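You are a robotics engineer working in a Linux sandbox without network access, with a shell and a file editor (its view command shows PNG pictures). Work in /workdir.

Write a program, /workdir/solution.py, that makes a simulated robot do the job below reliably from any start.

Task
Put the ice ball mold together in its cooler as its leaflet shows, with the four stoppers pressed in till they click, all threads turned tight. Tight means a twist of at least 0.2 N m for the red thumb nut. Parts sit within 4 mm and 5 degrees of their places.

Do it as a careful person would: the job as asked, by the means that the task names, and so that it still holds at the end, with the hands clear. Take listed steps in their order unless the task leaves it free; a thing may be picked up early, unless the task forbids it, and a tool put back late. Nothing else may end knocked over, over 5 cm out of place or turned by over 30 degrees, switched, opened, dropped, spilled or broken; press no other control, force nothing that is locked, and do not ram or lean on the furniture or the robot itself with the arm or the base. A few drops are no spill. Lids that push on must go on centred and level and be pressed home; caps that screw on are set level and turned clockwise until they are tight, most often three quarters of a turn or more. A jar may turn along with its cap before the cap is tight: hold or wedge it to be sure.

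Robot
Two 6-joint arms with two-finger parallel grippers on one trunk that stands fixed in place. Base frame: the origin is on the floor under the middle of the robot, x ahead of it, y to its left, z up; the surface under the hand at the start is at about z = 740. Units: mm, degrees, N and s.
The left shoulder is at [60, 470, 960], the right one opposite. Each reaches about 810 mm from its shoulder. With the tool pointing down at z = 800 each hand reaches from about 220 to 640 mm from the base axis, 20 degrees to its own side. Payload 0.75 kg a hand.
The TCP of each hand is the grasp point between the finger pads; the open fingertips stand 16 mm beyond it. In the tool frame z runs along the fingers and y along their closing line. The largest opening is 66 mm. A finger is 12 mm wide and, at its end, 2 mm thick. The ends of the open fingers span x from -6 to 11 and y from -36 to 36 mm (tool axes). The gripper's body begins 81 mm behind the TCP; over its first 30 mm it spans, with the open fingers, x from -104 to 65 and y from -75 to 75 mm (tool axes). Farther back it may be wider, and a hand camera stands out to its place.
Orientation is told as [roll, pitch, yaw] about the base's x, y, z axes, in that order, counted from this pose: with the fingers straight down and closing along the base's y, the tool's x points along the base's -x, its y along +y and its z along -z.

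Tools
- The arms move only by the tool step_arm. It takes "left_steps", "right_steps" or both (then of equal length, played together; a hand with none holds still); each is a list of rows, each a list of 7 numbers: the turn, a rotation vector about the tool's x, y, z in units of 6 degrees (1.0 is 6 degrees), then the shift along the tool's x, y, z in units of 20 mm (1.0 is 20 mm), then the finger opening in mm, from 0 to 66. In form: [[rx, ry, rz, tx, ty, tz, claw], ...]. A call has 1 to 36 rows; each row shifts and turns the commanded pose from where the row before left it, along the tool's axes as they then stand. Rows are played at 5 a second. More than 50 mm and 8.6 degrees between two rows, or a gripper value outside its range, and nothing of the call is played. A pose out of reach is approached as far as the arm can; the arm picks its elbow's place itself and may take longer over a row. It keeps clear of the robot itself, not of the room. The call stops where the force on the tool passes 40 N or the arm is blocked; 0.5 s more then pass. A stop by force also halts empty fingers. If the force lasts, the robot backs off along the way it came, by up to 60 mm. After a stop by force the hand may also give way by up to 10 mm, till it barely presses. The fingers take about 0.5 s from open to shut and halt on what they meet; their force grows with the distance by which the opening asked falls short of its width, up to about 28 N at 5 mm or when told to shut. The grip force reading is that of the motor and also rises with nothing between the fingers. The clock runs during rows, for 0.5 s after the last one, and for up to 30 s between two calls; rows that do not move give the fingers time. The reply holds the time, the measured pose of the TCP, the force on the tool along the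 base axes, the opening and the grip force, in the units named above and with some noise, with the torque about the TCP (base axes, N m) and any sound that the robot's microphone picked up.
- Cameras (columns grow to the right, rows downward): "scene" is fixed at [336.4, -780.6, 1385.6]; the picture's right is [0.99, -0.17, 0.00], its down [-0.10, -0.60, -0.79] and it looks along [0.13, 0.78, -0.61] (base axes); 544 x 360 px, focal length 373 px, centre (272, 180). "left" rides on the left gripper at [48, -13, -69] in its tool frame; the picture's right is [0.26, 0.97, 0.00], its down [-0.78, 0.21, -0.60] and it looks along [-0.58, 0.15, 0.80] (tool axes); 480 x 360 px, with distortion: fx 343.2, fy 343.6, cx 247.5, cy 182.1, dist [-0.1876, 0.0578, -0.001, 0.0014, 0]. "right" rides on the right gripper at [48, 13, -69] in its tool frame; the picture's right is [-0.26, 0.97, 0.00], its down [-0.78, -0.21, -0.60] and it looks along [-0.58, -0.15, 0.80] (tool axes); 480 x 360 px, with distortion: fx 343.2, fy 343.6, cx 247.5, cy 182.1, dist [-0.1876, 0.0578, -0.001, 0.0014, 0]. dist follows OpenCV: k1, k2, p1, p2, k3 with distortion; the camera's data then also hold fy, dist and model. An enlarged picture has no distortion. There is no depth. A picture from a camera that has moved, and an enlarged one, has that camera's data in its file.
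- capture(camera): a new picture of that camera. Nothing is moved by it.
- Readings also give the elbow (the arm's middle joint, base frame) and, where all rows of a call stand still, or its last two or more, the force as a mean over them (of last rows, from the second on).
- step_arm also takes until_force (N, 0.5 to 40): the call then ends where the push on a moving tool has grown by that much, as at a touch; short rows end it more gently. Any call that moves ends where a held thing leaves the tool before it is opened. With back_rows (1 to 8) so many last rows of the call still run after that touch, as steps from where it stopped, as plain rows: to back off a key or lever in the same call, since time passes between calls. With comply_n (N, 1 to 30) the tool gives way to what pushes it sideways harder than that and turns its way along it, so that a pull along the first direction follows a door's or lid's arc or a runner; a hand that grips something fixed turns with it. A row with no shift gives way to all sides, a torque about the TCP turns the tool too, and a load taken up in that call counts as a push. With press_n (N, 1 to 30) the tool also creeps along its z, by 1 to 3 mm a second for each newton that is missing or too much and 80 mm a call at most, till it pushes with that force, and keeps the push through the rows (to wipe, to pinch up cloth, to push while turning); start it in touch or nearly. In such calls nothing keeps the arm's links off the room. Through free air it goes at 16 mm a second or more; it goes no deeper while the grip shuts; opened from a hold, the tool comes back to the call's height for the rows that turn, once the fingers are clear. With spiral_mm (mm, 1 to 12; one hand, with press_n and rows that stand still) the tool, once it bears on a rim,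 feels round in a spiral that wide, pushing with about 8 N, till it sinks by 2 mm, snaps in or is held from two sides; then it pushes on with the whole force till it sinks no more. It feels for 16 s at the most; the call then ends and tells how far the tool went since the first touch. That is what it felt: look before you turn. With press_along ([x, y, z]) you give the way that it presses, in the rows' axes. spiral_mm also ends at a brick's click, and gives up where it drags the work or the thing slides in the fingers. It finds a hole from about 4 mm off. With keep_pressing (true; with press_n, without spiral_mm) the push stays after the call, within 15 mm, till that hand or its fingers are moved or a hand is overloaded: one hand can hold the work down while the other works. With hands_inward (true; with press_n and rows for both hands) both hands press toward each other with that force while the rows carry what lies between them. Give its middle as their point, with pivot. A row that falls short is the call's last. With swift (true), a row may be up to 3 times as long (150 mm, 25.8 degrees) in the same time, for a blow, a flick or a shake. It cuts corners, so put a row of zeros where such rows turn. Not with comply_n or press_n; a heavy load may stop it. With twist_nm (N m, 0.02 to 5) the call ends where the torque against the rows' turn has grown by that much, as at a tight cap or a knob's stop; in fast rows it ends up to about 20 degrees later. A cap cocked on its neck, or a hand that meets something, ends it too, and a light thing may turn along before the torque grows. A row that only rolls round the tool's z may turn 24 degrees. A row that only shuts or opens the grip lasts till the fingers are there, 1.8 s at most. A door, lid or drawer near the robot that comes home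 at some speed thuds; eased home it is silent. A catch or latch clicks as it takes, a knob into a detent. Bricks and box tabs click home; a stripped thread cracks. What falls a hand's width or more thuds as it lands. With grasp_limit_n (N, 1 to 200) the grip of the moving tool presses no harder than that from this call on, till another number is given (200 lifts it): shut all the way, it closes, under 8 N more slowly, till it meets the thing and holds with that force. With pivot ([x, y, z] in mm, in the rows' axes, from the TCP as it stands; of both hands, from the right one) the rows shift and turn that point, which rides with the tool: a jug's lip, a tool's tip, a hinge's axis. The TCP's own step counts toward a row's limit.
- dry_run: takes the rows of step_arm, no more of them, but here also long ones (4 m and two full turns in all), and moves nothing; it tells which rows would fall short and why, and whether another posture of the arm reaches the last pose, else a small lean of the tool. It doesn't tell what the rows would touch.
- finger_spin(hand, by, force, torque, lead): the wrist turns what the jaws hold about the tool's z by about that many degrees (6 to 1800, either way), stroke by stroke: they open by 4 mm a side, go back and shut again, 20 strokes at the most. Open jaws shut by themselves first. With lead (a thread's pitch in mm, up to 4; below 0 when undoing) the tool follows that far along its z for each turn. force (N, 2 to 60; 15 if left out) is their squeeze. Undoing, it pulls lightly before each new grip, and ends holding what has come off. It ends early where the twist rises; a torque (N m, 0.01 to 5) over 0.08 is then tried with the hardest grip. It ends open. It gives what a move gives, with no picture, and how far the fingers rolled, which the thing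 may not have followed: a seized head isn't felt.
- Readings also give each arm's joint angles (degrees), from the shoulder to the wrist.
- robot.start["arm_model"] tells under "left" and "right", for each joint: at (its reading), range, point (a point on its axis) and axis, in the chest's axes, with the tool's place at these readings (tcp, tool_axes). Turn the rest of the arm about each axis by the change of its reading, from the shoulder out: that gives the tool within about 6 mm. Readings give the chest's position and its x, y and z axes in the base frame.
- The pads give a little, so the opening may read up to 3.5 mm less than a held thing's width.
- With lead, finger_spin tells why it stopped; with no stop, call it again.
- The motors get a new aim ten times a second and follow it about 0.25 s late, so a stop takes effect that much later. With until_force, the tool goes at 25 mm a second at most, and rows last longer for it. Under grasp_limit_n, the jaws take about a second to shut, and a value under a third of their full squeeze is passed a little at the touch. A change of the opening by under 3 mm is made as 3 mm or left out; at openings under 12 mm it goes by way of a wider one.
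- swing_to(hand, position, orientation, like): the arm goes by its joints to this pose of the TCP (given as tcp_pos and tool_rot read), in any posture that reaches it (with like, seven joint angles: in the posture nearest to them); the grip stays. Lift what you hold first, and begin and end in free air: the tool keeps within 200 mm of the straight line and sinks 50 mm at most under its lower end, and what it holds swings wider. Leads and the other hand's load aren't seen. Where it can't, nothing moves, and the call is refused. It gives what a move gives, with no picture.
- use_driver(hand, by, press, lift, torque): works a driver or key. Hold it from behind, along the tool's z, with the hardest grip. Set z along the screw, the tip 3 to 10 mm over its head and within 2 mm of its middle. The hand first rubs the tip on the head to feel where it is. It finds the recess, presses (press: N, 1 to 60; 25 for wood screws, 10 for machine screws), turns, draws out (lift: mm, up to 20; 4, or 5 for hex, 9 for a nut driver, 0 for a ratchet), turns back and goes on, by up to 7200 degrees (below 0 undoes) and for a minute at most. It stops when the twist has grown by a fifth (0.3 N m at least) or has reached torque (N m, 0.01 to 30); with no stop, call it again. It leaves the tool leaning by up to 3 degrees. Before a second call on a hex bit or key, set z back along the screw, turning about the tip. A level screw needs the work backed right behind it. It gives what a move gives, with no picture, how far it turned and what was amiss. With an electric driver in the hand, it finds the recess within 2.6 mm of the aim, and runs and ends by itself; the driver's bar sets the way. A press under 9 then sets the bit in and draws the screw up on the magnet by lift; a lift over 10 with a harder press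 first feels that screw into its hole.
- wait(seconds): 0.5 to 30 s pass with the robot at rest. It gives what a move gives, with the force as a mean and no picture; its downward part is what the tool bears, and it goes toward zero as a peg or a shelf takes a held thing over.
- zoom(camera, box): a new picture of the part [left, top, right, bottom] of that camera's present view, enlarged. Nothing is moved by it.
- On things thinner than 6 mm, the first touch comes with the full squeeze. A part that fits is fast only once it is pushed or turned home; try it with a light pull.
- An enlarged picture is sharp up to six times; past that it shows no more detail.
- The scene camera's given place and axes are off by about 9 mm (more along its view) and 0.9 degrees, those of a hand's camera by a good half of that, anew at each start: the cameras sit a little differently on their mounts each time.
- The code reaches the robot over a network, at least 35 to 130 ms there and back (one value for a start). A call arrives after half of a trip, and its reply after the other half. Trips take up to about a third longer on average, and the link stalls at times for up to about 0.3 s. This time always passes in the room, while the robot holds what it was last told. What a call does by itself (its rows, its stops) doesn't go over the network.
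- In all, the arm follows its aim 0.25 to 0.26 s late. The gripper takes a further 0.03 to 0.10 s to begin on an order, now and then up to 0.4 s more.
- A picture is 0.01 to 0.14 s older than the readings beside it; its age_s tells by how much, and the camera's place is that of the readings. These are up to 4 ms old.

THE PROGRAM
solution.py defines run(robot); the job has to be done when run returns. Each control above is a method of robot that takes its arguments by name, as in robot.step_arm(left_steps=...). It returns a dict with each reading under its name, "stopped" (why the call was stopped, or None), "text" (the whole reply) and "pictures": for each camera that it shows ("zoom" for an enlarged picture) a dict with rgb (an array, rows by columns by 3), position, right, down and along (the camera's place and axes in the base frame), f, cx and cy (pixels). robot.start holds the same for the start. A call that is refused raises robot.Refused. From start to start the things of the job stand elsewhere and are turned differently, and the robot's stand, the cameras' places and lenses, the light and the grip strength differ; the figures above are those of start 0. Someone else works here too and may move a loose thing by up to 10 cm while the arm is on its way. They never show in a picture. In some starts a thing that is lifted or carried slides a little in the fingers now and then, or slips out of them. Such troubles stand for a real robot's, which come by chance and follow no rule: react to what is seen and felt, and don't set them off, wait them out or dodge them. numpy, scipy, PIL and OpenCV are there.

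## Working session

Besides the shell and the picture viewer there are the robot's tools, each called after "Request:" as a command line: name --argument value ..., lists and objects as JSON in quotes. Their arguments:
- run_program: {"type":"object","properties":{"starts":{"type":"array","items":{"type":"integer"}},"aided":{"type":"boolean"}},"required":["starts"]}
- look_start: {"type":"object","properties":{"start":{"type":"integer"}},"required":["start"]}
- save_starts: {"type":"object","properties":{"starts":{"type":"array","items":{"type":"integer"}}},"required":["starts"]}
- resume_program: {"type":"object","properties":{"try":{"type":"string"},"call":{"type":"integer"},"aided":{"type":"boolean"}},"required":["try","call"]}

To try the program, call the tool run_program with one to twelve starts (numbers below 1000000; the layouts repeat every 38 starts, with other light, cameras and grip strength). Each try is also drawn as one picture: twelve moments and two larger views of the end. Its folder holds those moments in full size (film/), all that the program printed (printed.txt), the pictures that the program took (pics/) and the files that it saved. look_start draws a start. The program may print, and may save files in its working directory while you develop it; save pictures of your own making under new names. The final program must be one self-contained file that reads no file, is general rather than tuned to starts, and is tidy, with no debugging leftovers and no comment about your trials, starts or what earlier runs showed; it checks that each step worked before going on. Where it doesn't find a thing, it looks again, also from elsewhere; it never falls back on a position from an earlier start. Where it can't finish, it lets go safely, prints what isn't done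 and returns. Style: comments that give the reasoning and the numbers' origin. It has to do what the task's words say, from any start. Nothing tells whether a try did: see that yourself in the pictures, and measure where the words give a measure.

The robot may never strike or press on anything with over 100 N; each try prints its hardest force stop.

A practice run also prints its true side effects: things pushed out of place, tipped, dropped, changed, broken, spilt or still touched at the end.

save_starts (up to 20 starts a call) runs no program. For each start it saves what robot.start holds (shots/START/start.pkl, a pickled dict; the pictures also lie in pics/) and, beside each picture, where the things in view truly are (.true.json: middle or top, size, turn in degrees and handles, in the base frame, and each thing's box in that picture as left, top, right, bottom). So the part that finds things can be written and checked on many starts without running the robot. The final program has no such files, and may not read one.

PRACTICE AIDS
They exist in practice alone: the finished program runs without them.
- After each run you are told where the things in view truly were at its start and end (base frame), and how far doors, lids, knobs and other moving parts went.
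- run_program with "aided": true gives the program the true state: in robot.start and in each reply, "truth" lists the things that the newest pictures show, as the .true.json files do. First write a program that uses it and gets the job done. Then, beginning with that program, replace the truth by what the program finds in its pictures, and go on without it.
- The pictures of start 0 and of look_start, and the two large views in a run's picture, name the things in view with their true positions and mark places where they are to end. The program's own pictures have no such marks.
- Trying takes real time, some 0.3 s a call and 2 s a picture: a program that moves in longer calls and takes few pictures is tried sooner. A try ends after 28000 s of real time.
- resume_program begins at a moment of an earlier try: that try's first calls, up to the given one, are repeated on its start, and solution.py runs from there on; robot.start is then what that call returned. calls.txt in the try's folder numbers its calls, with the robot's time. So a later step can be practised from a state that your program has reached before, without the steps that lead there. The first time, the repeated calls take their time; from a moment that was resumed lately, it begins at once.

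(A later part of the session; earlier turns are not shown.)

```bash
cd /workdir/dev && cat src/20_kin.py src/30_shape.py src/35_kinds.py
```

```text
# ----------------------------------------------------------------------------
# The arm. Lengths and ranges are those of robot.start["arm_model"]; the left
# arm's waist and roll joints count the other way round.
# ----------------------------------------------------------------------------

SIDE = {"left": 1, "right": -1}
SHOULDER = {hand: np.array([60.0, 470.0 * s, 960.0]) for hand, s in SIDE.items()}
UPPER_ARM, ELBOW_CRANK, FOREARM, WRIST_TO_TCP = 305.85, 11.23, 300.0, 199.8
JOINT_LOW = np.array([-175.0, -104.0, 2.0, -175.0, -105.0, -175.0])
JOINT_HIGH = np.array([175.0, 70.0, 178.0, 175.0, 126.0, 175.0])
JOINT_AXIS = (2, 1, 1, 0, 1, 0)
FINGERS_DOWN = rot_y(180)
LINKS = (np.eye(4), rot_y(ELBOW_CRANK - 90), pose((UPPER_ARM, 0, 0), (0, -ELBOW_CRANK, 0)),
         pose((FOREARM, 0, 0)), np.eye(4), np.eye(4))
FLANGE = pose((WRIST_TO_TCP, 0, 0), (0, 90, 0))


def forward(hand, q):
    """The tool's pose and its Jacobian (mm and degrees for each degree of a joint)."""
    T = pose(SHOULDER[hand])
    axes, points = np.zeros((6, 3)), np.zeros((6, 3))
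    for j, (link, axis) in enumerate(zip(LINKS, JOINT_AXIS)):
        T = T @ link @ pose(rotvec=np.eye(3)[axis] * q[j])
        axes[j], points[j] = T[:3, axis], T[:3, 3]
    T = T @ FLANGE
    return T, np.vstack([np.cross(axes, T[:3, 3] - points).T * RAD, axes.T])


def weight_torques(q, T, J):
    """N m about each joint, with the arm's mass lumped at the elbow, the wrist and the TCP."""
    elbow = UPPER_ARM * np.sin((q[1] + ELBOW_CRANK) * RAD) * np.eye(6)[1]
    wrist = -(carried(-WRIST_TO_TCP * T[:3, 2]) @ J)[2] / RAD
    return 9.81e-3 * (0.8 * elbow + 0.82 * wrist - 0.36 * J[2] / RAD)


def wrist_of(hand, T):
    """From the shoulder to the point where the three wrist axes meet."""
    return T[:3, 3] - WRIST_TO_TCP * T[:3, 2] - SHOULDER[hand]


def inverse(hand, T):
    """Joint angles with the elbow up and the wrist bent down; a stretched arm if too far."""
    w = wrist_of(hand, T)
    d = min(norm(w), UPPER_ARM + FOREARM - 1e-6)
    bend = np.arccos((d * d - UPPER_ARM ** 2 - FOREARM ** 2) / (2 * UPPER_ARM * FOREARM))
    rise = np.arctan2(w[2], norm(w[:2])) + np.arcsin(FOREARM * np.sin(bend) / d)
    q = [heading(w), 90 - rise / RAD - ELBOW_CRANK, bend / RAD + ELBOW_CRANK]
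    W = inv(rot_z(q[0]) @ rot_y(q[1] + q[2] - 90)) @ T @ inv(FLANGE)
    return np.array(q + [np.arctan2(W[1, 0], -W[2, 0]) / RAD,
                         np.arccos(np.clip(W[0, 0], -1, 1)) / RAD,
                         np.arctan2(W[0, 1], W[0, 2]) / RAD])


def tool_pose(position, azimuth, lean=0.0, roll=0.0):
    """Fingers down, their tips leaning toward the azimuth, then rolled about their own axis."""
    return pose(position) @ rot_z(azimuth) @ rot_y(-lean) @ FINGERS_DOWN @ rot_z(roll)


def bearing(hand, position):
    return heading(np.asarray(position)[:2] - SHOULDER[hand][:2])


# ----------------------------------------------------------------------------
# Solid models. Every part is a few profiles swept round a circle or a
# rectangle, and is the same when mirrored in x or in y.
# ----------------------------------------------------------------------------


class Sweep:
    """A profile of (radius, height) corners, given anticlockwise round the material.

    With `longer` it is swept round a rectangle whose half sides are radius + longer and
    radius. The profile's two ends make no edges. A bore takes material away instead.
    """

    CELL, MARGIN = 0.25, 20.0

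    def __init__(self, profile, longer=None, at=(0, 0), bore=False):
        self.profile = np.array(profile, float)
        self.longer, self.at, self.bore = longer, np.array(at, float), bore
        size = ((self.profile.max(0) + 2 * self.MARGIN) / self.CELL).astype(int)
        corners = np.round((self.profile + self.MARGIN) / self.CELL).astype(np.int32)
        corners[self.profile[:, 0] == 0, 0] = 0
        inside = cv2.fillPoly(np.zeros(size[::-1], np.uint8), [corners], 1)
        self.field = self.CELL * (cv2.distanceTransform(1 - inside, cv2.DIST_L2, 5)
                                  - cv2.distanceTransform(inside, cv2.DIST_L2, 5))

    def radius_of(self, points):
        x, y = np.abs(points[..., 0]) - self.at[0], np.abs(points[..., 1]) - self.at[1]
        return np.sqrt(x * x + y * y) if self.longer is None else np.maximum(x - self.longer, y)

    def distance(self, points):
        r = self.radius_of(points)
        if self.bore:
            return self.profile[1, 0] - r
        rows, cols = self.field.shape
        col = np.clip((r + self.MARGIN) / self.CELL + 0.5, 0, cols - 1)
        row = np.clip((points[..., 2] + self.MARGIN) / self.CELL + 0.5, 0, rows - 1)
        return self.field[row.astype(int), col.astype(int)]

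    def outline(self, radius):
        """Points round the sweep at one radius, their outward directions and their spacing."""
        if self.longer is None:
            angle = np.arange(72) * 5 * RAD
            out = np.column_stack([np.cos(angle), np.sin(angle), 0 * angle])
            return radius * out, out, radius * 5 * RAD
        half = np.array([radius + self.longer, radius, 0])
        points, outs = [], []
        for out in np.array([(1, 0, 0), (0, 1, 0), (-1, 0, 0), (0, -1, 0)], float):
            along = np.cross(UP, out)
            n = int(max(abs(along @ half) - 2.5, 0) / 1.5)
            points += [out * half + along * 1.5 * k for k in range(-n, n + 1)]
            outs += [out] * (2 * n + 1)
        return np.array(points), np.array(outs), 1.5

    def edges(self):
        """Rows of point, direction, the normals of the two faces that meet there, and length."""
        def rows(point, direction, one, other, length):
            columns = np.broadcast_arrays(point, direction, one, other)
            return np.column_stack(list(columns) + [np.full(len(columns[0]), length)])

        found = []
        slope = unit(np.diff(self.profile, axis=0))
        for k, (radius, height) in enumerate(self.profile[1:-1]):
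            points, out, spacing = self.outline(radius)
            one, other = (out * dz - UP * dr for dr, dz in slope[k:k + 2])
            found.append(rows(points + UP * height, np.cross(UP, out), one, other, spacing))
        sides = 72 if self.longer is None else 4
        angle = np.arange(sides) * 2 * np.pi / sides
        out = np.column_stack([np.cos(angle), np.sin(angle), 0 * angle])
        nxt = np.roll(out, -1, axis=0)
        corner = unit(out + nxt) if self.longer is None else out + nxt
        for a, b, (dr, dz) in zip(self.profile, self.profile[1:], slope):
            n = int(norm(b - a) / 1.5) if abs(dz) > 0.2 else 0
            for k in range(n):
                radius, height = a + (b - a) * (k + 0.5) / n
                points = corner * (radius + np.array([self.longer or 0, 0, 0])) + UP * height
                found.append(rows(points, unit(corner * dr + UP * dz), out * dz - UP * dr,
                                  nxt * dz - UP * dr, norm(b - a) / n))
        found = np.vstack(found)
        places = sorted({(sx * self.at[0], sy * self.at[1]) for sx in (1, -1) for sy in (1, -1)})
        return np.vstack([found + np.r_[place, np.zeros(11)] for place in places])


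class Shape:
    """A part's solid: its distance field, and its edges as a camera sees them.

    A soft part in a grip is narrower along its y, by the factor `squash`.
    """

    def __init__(self, *sweeps, squash=1.0):
        self.sweeps, self.scale = sweeps, np.array([1, squash, 1])
        edges = np.vstack([sweep.edges() for sweep in sweeps])
        point, direction, one, other = np.split(edges[:, :12], 4, axis=1)
        self.point, self.direction = point * self.scale, unit(direction * self.scale)
        self.one, self.other = unit(one / self.scale), unit(other / self.scale)
        self.length = edges[:, 12]
        self.outward = unit(self.one + self.other)
        self.sharp = np.sum(self.one * self.other, axis=1) < 0.8
        self.height = self.point[:, 2].max()
        self.bounds = np.array([self.point.min(axis=0) - 1, self.point.max(axis=0) + 1])
        self.middle = UP * self.height / 2
        self.reach = norm(self.point - self.middle, axis=1).max()

    def distance(self, points):
        """Signed distance of points from the solid, true up to about 20 mm."""
        d, points = np.full(points.shape[:-1], np.inf), points / self.scale
        for sweep in self.sweeps:
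            d = (np.maximum if sweep.bore else np.minimum)(d, sweep.distance(points))
        return d

    def hides(self, points, eye, margin=0.0):
        """Which points have this solid between them and the eye, by marching along the rays."""
        ray = unit(eye - points) + 1e-9
        walls = (self.bounds[:, None] - points) / ray
        begin = np.maximum(walls.min(axis=0).max(axis=1), 0)
        end = walls.max(axis=0).min(axis=1)
        near = np.flatnonzero(end > begin)
        hidden = np.zeros(len(points), bool)
        if len(near):
            counts = ((end - begin)[near] / 1.2).astype(int) + 1
            which = np.repeat(near, counts)
            steps = 1.2 * (np.arange(len(which)) - np.repeat(np.cumsum(counts) - counts, counts))
            marched = points[which] + ray[which] * (begin[which] + steps)[:, None]
            hidden[which[self.distance(marched) < margin]] = True
        return hidden

    def facing(self, eye):
        """Edges that show from the eye unless something hides them, and which are outlines."""
        one = np.sum((eye - self.point) * self.one, axis=1) > 0
        other = np.sum((eye - self.point) * self.other, axis=1) > 0
        index = np.flatnonzero((one != other) | (one & other & self.sharp))
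        return index, (one != other)[index]


# ----------------------------------------------------------------------------
# The kit. Sizes were measured in the cameras' pictures. A part's origin is the
# middle of its underside, and its x axis runs along its tab or through its rods.
# ----------------------------------------------------------------------------

TABLE, BOARD, TRUNK_FRONT = 740.0, 8.0, 130.0
MOLD_AT, ROD_AT = (34.0, 34.0), (61.0, 0.0)


class Kind:
    """A sort of thing. It looks the same after a turn by `period`, which is 0 if it is round.

    `rests` are the ways to lay it down, best first: its tilt and its origin's height.
    """

    def __init__(self, name, colour, period, *sweeps, rests=((0, 0),)):
        self.name, self.colour, self.period, self.rests = name, colour, period, rests
        self.shape = Shape(*sweeps)
        self.body = sweeps[0]
        radii, heights = self.body.profile.T
        self.radius = radii.max()
        self.levels = heights[radii == self.radius]

    def __repr__(self):
        return self.name


def block(radius, bottom, top, longer=None, at=(0, 0)):
    return Sweep([(0, bottom), (radius, bottom), (radius, top), (0, top)], longer, at)


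def bore(radius, top, at):
    return Sweep([(radius + 1, top), (radius, top), (radius, 0), (radius + 1, 0)], None, at, True)


COOLER = Kind("cooler", "teal", 90,
              Sweep([(0, 0), (85, 0), (85, 48), (75.3, 48), (75.3, 56), (72.3, 56), (72.3, 10),
                     (0, 10)], 0))
PAN = Kind("water pan", "white", 180,
           Sweep([(0, 0), (67.7, 0), (70, 1), (71, 3.3), (71, 30), (69, 30), (69, 3), (0, 3)], 0),
           block(5.6, 3, 28.4, 14))
CARRIER = Kind("carrier", "grey", 180,
               block(71, 0, 6, 0), bore(18.6, 6, MOLD_AT),
               Sweep([(0, 6), (7, 6), (7, 39), (6, 40), (0, 40)]),
               Sweep([(0, 6), (3, 6), (3, 81), (2, 82), (0, 82)], at=ROD_AT))
CUP = Kind("cup", "blue", 0,
           Sweep([(0, 0), (18, 0), (18, 5), (28, 5), (28, 29), (24.4, 29), (23.6, 36), (21.4, 36),
                  (20, 28), (15, 21), (8, 16), (0, 14.5)]),
           rests=((0, 0), (90, 28)))
DOME = Kind("dome", "white", 0,
            Sweep([(0, 0), (28, 0), (28, 18.3), (26, 23), (23.4, 28), (18.8, 31), (8, 31), (8, 44),
                   (7, 45), (5, 45), (4.1, 44), (4.1, 30)]),
            rests=((0, 0), (90, 28)))
PLATE = Kind("clamp plate", "black", 180,
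             block(50, 0, 5.4, 20), bore(9.2, 5.4, MOLD_AT), bore(4, 5.4, ROD_AT),
             block(5.7, 5.4, 25, 11.3))
NUT = Kind("thumb nut", "red", 0,
           Sweep([(3.3, 0), (7.3, 0), (7.3, 5.7), (13, 5.7), (13, 15.3), (3.3, 15.3), (3.3, 0.1)]),
           rests=((0, 0), (90, 13)))
STOPPER = Kind("stopper", "orange", 0,
               Sweep([(0, 0), (3.1, 0), (3.9, 0.8), (3.9, 9), (6.5, 9), (8, 10.5), (8, 21.5),
                      (6.5, 23), (0, 23)]),
               rests=((90, 8), (0, 0)))
HOOD = Kind("hood", "teal", 90,
            Sweep([(0, 86), (76, 86), (76, 0), (85, 0), (85, 95.2), (0, 95.2)], 0),
            Sweep([(0, 95.2), (8.6, 95.2), (8.6, 104), (15.7, 106), (15.7, 118), (13.7, 120),
                   (0, 120)]))
SMALL_BOARD = Kind("small board", "wood", 180, block(120, 0, BOARD, 15))
LARGE_BOARD = Kind("large board", "wood", 180, block(160, 0, BOARD, 20))
SOCKET = Kind("socket", "wood", 0, Sweep([(0, 0), (9, 0), (9, 10), (4.5, 10), (4.5, 2), (0, 2)]))
BOARDS = (SMALL_BOARD, LARGE_BOARD)
LARGE_PARTS, MOLD_HALVES, SMALL_PARTS = (COOLER, HOOD, PAN, CARRIER, PLATE), (CUP, DOME), (NUT, STOPPER)
PARTS = LARGE_PARTS + MOLD_HALVES + SMALL_PARTS
KIT = {COOLER: 1, PAN: 1, CARRIER: 1, PLATE: 1, HOOD: 1, CUP: 4, DOME: 4, NUT: 2, STOPPER: 4,
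       SMALL_BOARD: 1, LARGE_BOARD: 1, SOCKET: 4}


# ----------------------------------------------------------------------------
# The gripper, in tool axes. The fingers are wedges whose tips toe in a little.
# ----------------------------------------------------------------------------

FINGERTIP, WIDE_OPEN = 16.0, 66.0
PADS = np.array([3.0, 0.0, 11.0])


def finger_point(gap, side, back, across, out):
    """`back` mm behind the tip; `across` runs from 0 to 1 along x, `out` from pad to back."""
    x = (1 - across) * (-1.1 - 0.355 * back) + across * (8.8 + 0.2 * back)
    y = gap / 2 + (1 - out) * 0.1 * back + out * (2 + 0.435 * back)
    return np.array([x, side * y, FINGERTIP - back])


def box_skin(*spans):
    """Points about 12 mm apart on a box."""
    grid = np.array(list(product(*(np.linspace(a, b, int((b - a) / 12) + 2) for a, b in spans))))
    return grid[((grid == grid.min(0)) | (grid == grid.max(0))).any(axis=1)]


@lru_cache(maxsize=None)
def finger_skin(gap, side, narrowest=None):
    """Points on a finger, or on the space that it sweeps in closing to the narrowest gap.

    They lie closer together than a rod is thick.
    """
    points = []
    for back in (0, 3, 6, *range(10, 81, 5)):
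        corners = [finger_point(gap if out or narrowest is None else narrowest, side, back, across, out)
                   for across, out in ((0, 0), (1, 0), (1, 1), (0, 1))]
        for a, b in zip(corners, np.roll(corners, -1, axis=0)):
            points += list(np.linspace(a, b, int(norm(b - a) / min(2.5 + back / 8, 5.5)) + 1, endpoint=False))
    return np.array(points)


# The fingers' rail, a bracket behind it, the hand's camera and the wrist, each 5 mm oversize.
HAND_BODY = (box_skin((-33, 41), (-80, 80), (-106, -76)), box_skin((-117, -20), (-27, 27), (-150, -90)),
             box_skin((25, 70), (-35, 35), (-105, -55)), box_skin((-35, 35), (-40, 40), (-230, -106)))


class FingerEdges:
    """The edges that outline both fingertips in the hand's own camera; used like a Shape."""

    middle = UP * FINGERTIP

    def __init__(self, gap):
        ends = [((2, 0, 0), (26, 0, 0), (-1, 0, 0)), ((2, 1, 1), (26, 1, 1), (1, 1, 0)),
                ((0, 0.15, 0), (0, 0.85, 0), (0, -1, 0))]
        rows = []
        for side, (a, b, out) in product((1, -1), ends):
            a, b = finger_point(gap, side, *a), finger_point(gap, side, *b)
            rows += [np.r_[point, unit(b - a), np.multiply(out, (1, side, 1))]
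                     for point in np.linspace(a, b, int(norm(b - a)))]
        self.point, self.direction, self.outward = np.split(np.array(rows), 3, axis=1)
        self.length = np.ones(len(rows))

    def facing(self, eye):
        return np.arange(len(self.point)), self.length > 0

    def hides(self, points, eye):
        return np.zeros(len(points), bool)
```

```bash
cd /workdir/dev && cat src/50_world.py
```

```text
# ----------------------------------------------------------------------------
# What is where. The hands lie several degrees off their readings, while the
# parts fit to under a millimetre. So one Kalman filter estimates the arms'
# errors together with the poses of all things, and every picture feeds it.
# ----------------------------------------------------------------------------

# An arm's errors, as standard deviations in mm and degrees. Holding both stands' x and the
# left one's y at their given values pins the frame down.
ARM_ERRORS = np.array([[0, 7, 5, 0.5, 0.5, 1.5],          # the stand's pose
                       [0, 1, 1, 3, 2, 2.5],              # the joints' zeros
                       [0, 0.06, 0.06, 0.5, 0.5, 0],      # bending for each N m of weight
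                       [6, 3, 8, 0.7, 0.7, 0.5],          # the camera on its mount
                       [0.3, 0.3, 0.3, 0.08, 0.08, 0.08]])  # the rest, which changes with posture
MOUNT, REST = 3, 4

# How a part may shift between the pads, and the cooler under a touch.
SLIDE = np.array([1.5, 0.3, 1.5, 1.5, 4.0, 1.0])
NUDGE = np.array([0.7, 0.7, 0.0, 0.0, 0.0, 0.4])


def nominal_mount(hand):
    s = SIDE[hand]
    along = unit(np.array([-0.5765, 0.153 * s, 0.8026]))
    down = unit(np.cross(along, (0.2563 * s, 0.9666, 0)))
    return frame(np.cross(down, along), down, along, (48.4, -12.3 * s, -70.0))


class Thing:
    """One part. `pose` is None until it is found, and in the tool's axes while it is held."""

    def __init__(self, kind, slot):
        self.kind, self.shape, self.slot = kind, kind.shape, slot
        self.pose = self.holder = None
        self.seated = self.covered = self.seen = False
        self.may_have_tipped = kind in SMALL_PARTS
        self.misses = 0

    def __repr__(self):
        return self.kind.name

    @property
    def lost(self):
        return self.pose is None or (self.misses >= 3 and not self.seated)


class World:
    """The estimates and their joint covariance. Methods that return a pose and a matrix give
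    with the latter the pose's step for a change of the estimates."""

    def __init__(self):
        self.joints, self.gap = {}, {}
        self.forget()

    def forget(self):
        self.errors = {hand: np.zeros_like(ARM_ERRORS) for hand in SIDE}
        self.slots = dict(zip(SIDE, np.arange(2 * ARM_ERRORS.size).reshape(2, -1, 6)))
        kinds = [kind for kind, count in KIT.items() for _ in range(count)]
        self.things = [Thing(kind, 2 * ARM_ERRORS.size + 6 * k + np.arange(6))
                       for k, kind in enumerate(kinds)]
        self.cov = np.diag(np.r_[ARM_ERRORS.ravel(), ARM_ERRORS.ravel(), np.zeros(6 * len(kinds))] ** 2)
        self.cov[1, 1] = 0
        self.front = self.rear = self.left_end = self.right_end = None

    def save(self):
        return ({hand: errors.copy() for hand, errors in self.errors.items()}, self.cov.copy(),
                dict(self.joints), [dict(vars(thing)) for thing in self.things])

    def restore(self, saved):
        errors, cov, joints, things = saved
        self.errors = {hand: errors[hand].copy() for hand in SIDE}
        self.cov, self.joints = cov.copy(), dict(joints)
        for thing, fields in zip(self.things, things):
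            vars(thing).update(fields)

    def all(self, *kinds):
        return [thing for thing in self.things if thing.kind in kinds]

    def known(self):
        return [thing for thing in self.things if thing.pose is not None]

    def missing(self, kind, point):
        """The lost thing of a kind that is likeliest to turn up at a point, or None."""
        return min((thing for thing in self.all(kind) if thing.lost and not thing.holder),
                   key=lambda thing: 200 if thing.pose is None else norm(thing.pose[:3, 3] - point),
                   default=None)

    def within_reach(self, point):
        """On the table, and not so far back as the leaflet's drawings of the parts."""
        spans = WORKSPACE if self.rear is None else (
            (self.front - 10, self.rear + 45), (self.right_end - 120, self.left_end + 120))
        return all(low < value < high for value, (low, high) in zip(point, spans))

    def stack(self):
        """The cooler and all that is seated in it."""
        return self.all(COOLER) + [thing for thing in self.things if thing.seated]

    def covers(self, thing, point):
        """Whether a point lies over a thing's footprint."""
        return thing.kind.body.radius_of(apply(inv(self.where(thing)), point)) < thing.kind.radius

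    def ground(self, point):
        return TABLE + BOARD * np.any([self.covers(board, point) for board in self.all(*BOARDS)], axis=0)

    def room(self, points, apart_from):
        """How near some points come to the things and the furniture, up to 20 mm."""
        x, y, z = (points - UP * TABLE).T
        if self.rear is None:
            # Before the first look, the tallest part could be anywhere.
            nearest = min(20, z.min() - BOARD - HOOD.shape.height - 10)
        else:
            # The leaflet leans back behind the kit, and other people's things lie to its right.
            leaflet = np.maximum(self.rear + 0.4 * z - x, z - 250)
            clutter = np.maximum(y - self.right_end, z - 70)
            nearest = min(20, z.min(), x.min() - TRUNK_FRONT, leaflet.min(), clutter.min())
        return self.room_from_things(points, apart_from, nearest)

    def room_from_things(self, points, apart_from, nearest):
        low, high = points.min(axis=0), points.max(axis=0)
        for thing in self.known():
            T = self.where(thing)
            middle = apply(T, thing.shape.middle)
            if thing not in apart_from and norm(middle - np.clip(middle, low, high)) < thing.shape.reach + nearest:
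                near = points[np.square(points - middle).sum(axis=1) < (thing.shape.reach + 20) ** 2]
                nearest = thing.shape.distance(apply(inv(T), near)).min(initial=nearest)
        return nearest

    def first_hit(self, start, direction):
        """Where a ray that leads downward first meets the table or a thing."""
        lost = [thing for thing in self.things if thing.lost or thing.holder]
        for z in np.arange(min(start[2], TABLE + 170), TABLE, -2.0):
            point = start + direction * (z - start[2]) / direction[2]
            if self.room_from_things(point[None], lost, 2) < 1:
                return point
        return start + direction * (TABLE - start[2]) / direction[2]

    def room_from_hand(self, points, hand):
        """The same for a hand, less the 30 mm at which the robot begins to steer clear by itself."""
        local = apply(inv(self.tool(hand)), points[::3])
        if norm(local, axis=1).min() > 280:
            return 20
        return min(norm(local - np.clip(local, skin.min(axis=0), skin.max(axis=0)), axis=1).min()
                   for skin in (finger_skin(WIDE_OPEN, 1), finger_skin(WIDE_OPEN, -1), *HAND_BODY)) - 30

    # -- the model

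    def tool_model(self, hand, q):
        stand, zeros, bending, _, rest = self.errors[hand]
        torques = weight_torques(q, *forward(hand, q))
        T, J = forward(hand, q + zeros + bending * torques)
        T = nudged(nudged(pose(SHOULDER[hand]), stand) @ pose(-SHOULDER[hand]) @ T, rest)
        D = np.zeros((6, len(self.cov)))
        D[:, self.slots[hand].ravel()] = np.hstack(
            [carried(T[:3, 3] - SHOULDER[hand]), J, J * torques, np.zeros((6, 6)), np.eye(6)])
        return T, D

    def tool(self, hand):
        return self.tool_model(hand, self.joints[hand])[0]

    def joints_for(self, hand, T):
        """The joint readings at which the tool truly has this pose."""
        stand, zeros, bending, _, rest = self.errors[hand]
        T = pose(SHOULDER[hand]) @ inv(nudged(pose(SHOULDER[hand]), stand)) @ nudged(T, -rest)
        q = inverse(hand, T) - zeros
        return q - bending * weight_torques(q, *forward(hand, q))

    def mount(self, hand):
        return nudged(nominal_mount(hand), self.errors[hand][MOUNT])

    def _riding(self, hand, local, slot):
        T, D = self.tool_model(hand, self.joints[hand])
        D = carried(T[:3, :3] @ local[:3, 3]) @ D
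        D[:, slot] = turned(T)
        return T @ local, D

    def camera_model(self, hand):
        return self._riding(hand, self.mount(hand), self.slots[hand][MOUNT])

    def thing_model(self, thing):
        if thing.holder:
            return self._riding(thing.holder, thing.pose, thing.slot)
        return thing.pose, np.eye(6, len(self.cov), thing.slot[0])

    def where(self, thing):
        return self.thing_model(thing)[0] if thing.holder else thing.pose

    def middle(self, thing):
        return apply(self.where(thing), thing.shape.middle)

    # -- what makes the estimates less sure

    def note(self, hand, q):
        """Takes new joint readings. The unexplained rest fades over some 15 degrees of travel."""
        travel = np.abs(q - self.joints.get(hand, q)).max()
        self.joints[hand] = q
        kept, slot = np.exp(-travel / 15 - 0.03 * (travel > 0.1)), self.slots[hand][REST]
        self.errors[hand][REST] *= kept
        self.cov[slot] *= kept
        self.cov[:, slot] *= kept
        self.cov[slot, slot] += (1 - kept ** 2) * ARM_ERRORS[REST] ** 2

    def put(self, thing, T, doubt, holder=None):
        """Forgets what was known of a thing's pose for this one, with these standard deviations."""
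        thing.pose, thing.holder, thing.misses = T, holder, 0
        self.cov[thing.slot] = self.cov[:, thing.slot] = 0
        self.shake([thing], doubt)

    def shake(self, things, doubt):
        """Allows that these things have moved as one, about the first of them or the pads."""
        centre = PADS if things[0].holder else things[0].pose[:3, 3]
        G = np.zeros((len(self.cov), 6))
        for thing in things:
            G[thing.slot] = carried(thing.pose[:3, 3] - centre) * doubt
        self.cov += G @ G.T

    def jostle(self, scale=1.0):
        """Allows for a touch: the cooler slides on the table, the carrier in the cooler, and
        each part a little in its seat."""
        stack = self.stack()
        self.shake(stack, scale * NUDGE)
        if stack[2:]:
            self.shake(stack[2:], NUDGE)
        for thing in stack[3:]:
            self.shake([thing], 0.3 * NUDGE)

    # -- what makes them surer

    def absorb(self, sighting, D, spread):
        self._update(sighting.step, sighting.information, D, spread)

    def assume(self, thing, T, doubt, on=None):
        """Takes a pose that a thing must have, on the table or on another, as if it were measured."""
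        D, H = self.thing_model(thing)[1], np.diag(1 / np.square(doubt))
        if on:
            D = D - carried(T[:3, 3] - on.pose[:3, 3]) @ self.thing_model(on)[1]
        spread = D @ self.cov @ D.T + 1e-6 * np.eye(6)
        step = np.linalg.solve(np.linalg.inv(spread) + H, H @ difference(T, thing.pose))
        self._update(step, H, D, spread)

    def _update(self, step, H, D, spread):
        """The Kalman update, in a form that allows for directions that a picture can't tell."""
        shared = self.cov @ D.T
        change = shared @ np.linalg.solve(spread, step)
        self.cov -= shared @ np.linalg.solve(np.eye(6) + H @ spread, H) @ shared.T
        self.cov = (self.cov + self.cov.T) / 2
        for hand, slots in self.slots.items():
            self.errors[hand] += change[slots]
        for thing in self.known():
            thing.pose = nudged(thing.pose, change[thing.slot])

    def find_fingers(self, hand, pictures):
        """Ties a camera to its open fingertips, which alone stay sharp in the mean of some pictures.

        The camera is least sure along its own view, so the fit starts from several distances.
        """
        view = View(dict(pictures[0], rgb=np.mean([picture["rgb"] for picture in pictures], axis=0)))
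        fingers, mount = FingerEdges(self.gap[hand]), self.mount(hand)
        D = np.zeros((6, len(self.cov)))
        D[:, self.slots[hand][MOUNT]] = -turned(inv(mount)) @ carried(-mount[:3, 3])
        spread = D @ self.cov @ D.T + np.diag([0.05, 0.05, 0.1, 0.15, 0.2, 0.1]) ** 2
        best = max((Sighting(view, fingers, "black", raised(inv(mount), farther), spread, first_reach=16)
                    for farther in range(-28, 29, 4)), key=lambda sighting: sighting.support)
        best.step = difference(best.pose, inv(mount))
        self.absorb(best, D, spread)


class Glance:
    """Brings the world up to date with one picture of a hand's camera."""

    def __init__(self, world, hand, picture):
        self.world, self.hand, self.view = world, hand, View(picture)
        self.joints = dict(world.joints)
        self.recall()
        for other in SIDE:
            T, gap = inv(self.camera) @ world.tool(other), round(world.gap[other])
            body = () if other == hand else HAND_BODY
            for skin in (finger_skin(gap, 1), finger_skin(gap, -1)) + body:
                self.view.blank(self.view.clear, apply(T, skin),
                                self.view.f * (0.012 if other == hand else 0.005))
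        for thing in world.things:
            thing.seen = False

    def recall(self):
        """Sets the world's arms as they stood for this picture."""
        for hand, q in self.joints.items():
            self.world.note(hand, q)
        self.camera, self.camera_D = self.world.camera_model(self.hand)

    def sight(self, thing, within=np.inf):
        """Fits a thing near its estimate; returns what World.absorb takes."""
        world, back = self.world, inv(self.camera)
        T, D = world.thing_model(thing)
        D = turned(back) @ (D - carried(T[:3, 3] - self.camera[:3, 3]) @ self.camera_D)
        middle = apply(back @ T, thing.shape.middle)
        # An outline that is off all round, by the model or by glare, misleads about the
        # distance and the tilt: the more so, the smaller the thing.
        off = 0.1 + 0.2 * norm(middle) / self.view.f
        floor = np.diag([off] * 3 + [1.5 * off / thing.kind.radius / RAD] * 3) ** 2
        floor[:3, :3] += np.outer(middle, middle) * (off / thing.kind.radius) ** 2
        to_origin = carried((back @ T)[:3, 3] - middle)
        spread = D @ world.cov @ D.T + to_origin @ floor @ to_origin.T
        others = []
        for other in world.known():
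            U = back @ world.where(other)
            centre = apply(U, other.shape.middle)
            if (other is not thing and other.kind not in BOARDS
                    and norm(np.cross(centre, unit(middle))) < other.shape.reach + thing.shape.reach):
                others.append((other.shape, inv(U)))
        return Sighting(self.view, thing.shape, thing.kind.colour, back @ T, spread, others, within), D, spread

    def accept(self, thing, found):
        self.world.absorb(*found)
        self.camera, self.camera_D = self.world.camera_model(self.hand)
        thing.seen, thing.misses = True, 0

    def grid(self, xs, ys, z):
        """The pixels that show a level grid of points."""
        back = inv(self.camera)
        return self.view.project(apply(back, UP * z) + xs[:, None, None] * back[:3, 0]
                                 + ys[:, None] * back[:3, 1])

    def size_of(self, kind, point):
        """The radius in pixels of such a thing at that point."""
        return self.view.f * kind.radius / norm(point - self.camera[:3, 3])

    def in_frame(self, thing):
        middle = apply(inv(self.camera), self.world.middle(thing))
        edge = self.view.size / 2 + 1.3 * self.view.f * thing.shape.reach / max(middle[2], 1)
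        return middle[2] > 0 and (abs(self.view.project(middle) - self.view.size / 2) < edge).all()

    def may_show(self, thing):
        return (thing.kind in PARTS and not thing.covered and self.in_frame(thing)
                and self.size_of(thing.kind, self.world.middle(thing)) > 13)

    def track(self, thing):
        """Refines a known thing. One that is well in view but not found there earns a miss.

        Returns whether it was found, or None if the picture can't tell.
        """
        if not self.may_show(thing):
            return None
        found = self.sight(thing)
        sighting = found[0]
        if sighting.credible:
            self.accept(thing, found)
            return True
        if sighting.ample:
            thing.misses += 3 if sighting.fill < 0.2 and sighting.support < 0.45 else 1
            return False
        return None

    def sightings(self, things):
        found = {thing: self.sight(thing)[0] for thing in things if self.may_show(thing)}
        return {thing: fit for thing, fit in found.items() if fit.share}

    def track_in_turn(self, fits):
        """The surest fits go first: they pin the camera down, so that no other takes a wrong edge."""
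        sureness = {thing: fit.support - fit.surprise / 100 + 0.1 * np.log(min(fit.extent, 500))
                    for thing, fit in fits.items()}
        return [self.track(thing) for thing in sorted(fits, key=sureness.get, reverse=True)]

    def track_all(self):
        fits = self.sightings(self.world.known())
        stack = [fit for thing, fit in fits.items() if thing in self.world.stack()]
        if sum(fit.extent * (-1 if fit.credible else 1) for fit in stack) > 150 and self.follow_stack():
            fits = self.sightings(self.world.known())
        self.track_in_turn(fits)

    def follow_stack(self, shifts=((0, 0, 0),)):
        """Tells whether the cooler has slid with all in it, by about one of some (x, y, yaw)."""
        world = self.world
        stack, before = world.stack(), world.save()

        def explained():
            return sum(fit.extent * (fit.support - 0.4) for fit in self.sightings(stack).values() if fit.credible)

        best = (1.5 * explained() + 100, before)
        base = best[0]
        for x, y, yaw in shifts:
            move = nudged(stack[0].pose, np.array([x, y, 0, 0, 0, yaw])) @ inv(stack[0].pose)
            for thing in stack:
                thing.pose = move @ thing.pose
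            world.jostle(12)
            if any(self.track_in_turn(self.sightings(stack))):
                best = max(best, (explained(), world.save()), key=lambda one: one[0])
            world.restore(before)
            self.recall()
        was = stack[0].pose
        world.restore(best[1])
        self.recall()
        say('   follow', round(base), round(best[0]), difference(stack[0].pose, was))
        return best[1] is not before

    def identify(self, thing, place):
        """Tries the ways that a thing can stand at a place, and keeps the best if it is good."""
        world, kind, tries = self.world, thing.kind, []
        before = world.save()
        doubt = (30, 30, 4, 1.5, 1.5, 15) if kind.period else (30, 30, 4, 7, 7, 15)
        turns = [np.eye(4)] + [rot_z(90)] * (kind in (PAN, CARRIER))
        if not kind.period:
            # It may lean on a board's edge.
            turns += [rot_z(yaw) @ rot_y(17) for yaw in range(0, 360, 60)]
        bulk = pose(UP * np.mean(kind.levels))
        for T in (place @ bulk @ turn @ inv(bulk) for turn in turns):
            world.put(thing, T, doubt)
            tries.append((T, self.sight(thing, within=6 + kind.radius / 8)))
        T, found = max(tries, key=lambda one: one[1][0].merit() * (1.06 if lean_of(one[0]) < 1 else 1))
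        if found[0].convincing and found[0].share > 0.55:
            world.put(thing, T, doubt)
            self.accept(thing, found)
        else:
            world.restore(before)

    def search(self, *kinds):
        """Looks for lost things that stand on the table or a board, where nothing is known to be."""
        world = self.world
        for kind in (kind for kind in kinds if world.missing(kind, UP)):
            for place in likely_places(self, kind, TABLE if kind is COOLER else TABLE + BOARD):
                point = place[:3, 3]
                thing = world.missing(kind, point)
                taken = any(norm((world.middle(other) - point)[:2]) < 0.7 * (other.kind.radius + kind.radius)
                            or (other.kind.period and world.covers(other, point))
                            for other in world.all(*PARTS) if not other.lost)
                if thing and not (taken or thing.may_have_tipped) and world.within_reach(point):
                    self.identify(thing, place)

    def strays(self, kind):
        """Points, likeliest first, where a kind's colour shows although no known thing has it."""
        world, view, back = self.world, self.view, inv(self.camera)
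        layer = view.clear * view.colours[kind.colour]
        for thing in world.all(*PARTS):
            alike = len({thing.kind.colour, kind.colour} - {"white", "grey"}) == 0
            if (alike or thing.kind.colour == kind.colour) and not thing.lost:
                view.blank(layer, apply(back @ world.where(thing), thing.shape.point[::5]), 4)
        patches = cv2.morphologyEx(np.uint8(layer > 0.4), cv2.MORPH_OPEN, np.ones((3, 3)))
        count, labels, _, centres = cv2.connectedComponentsWithStats(
            cv2.morphologyEx(patches, cv2.MORPH_CLOSE, np.ones((5, 5))))
        found = []
        for amount, pixel in zip(np.bincount(labels.ravel(), layer.ravel())[1:], centres[1:]):
            ray = self.camera[:3, :3] @ unit(np.r_[(pixel - view.centre) / view.f, 1])
            if ray[2] < -0.4:
                far = self.camera[:3, 3] + ray * (TABLE - self.camera[2, 3]) / ray[2]
                share = amount / (np.pi * self.size_of(kind, far) ** 2)
                if 0.12 < share < 5:
                    point = world.first_hit(self.camera[:3, 3], ray) + ray / ray[2] * np.ptp(kind.levels) / 2
                    if world.within_reach(point):
                        found.append((abs(np.log(share)), point))
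        return [point for _, point in sorted(found, key=lambda one: one[0])]
```

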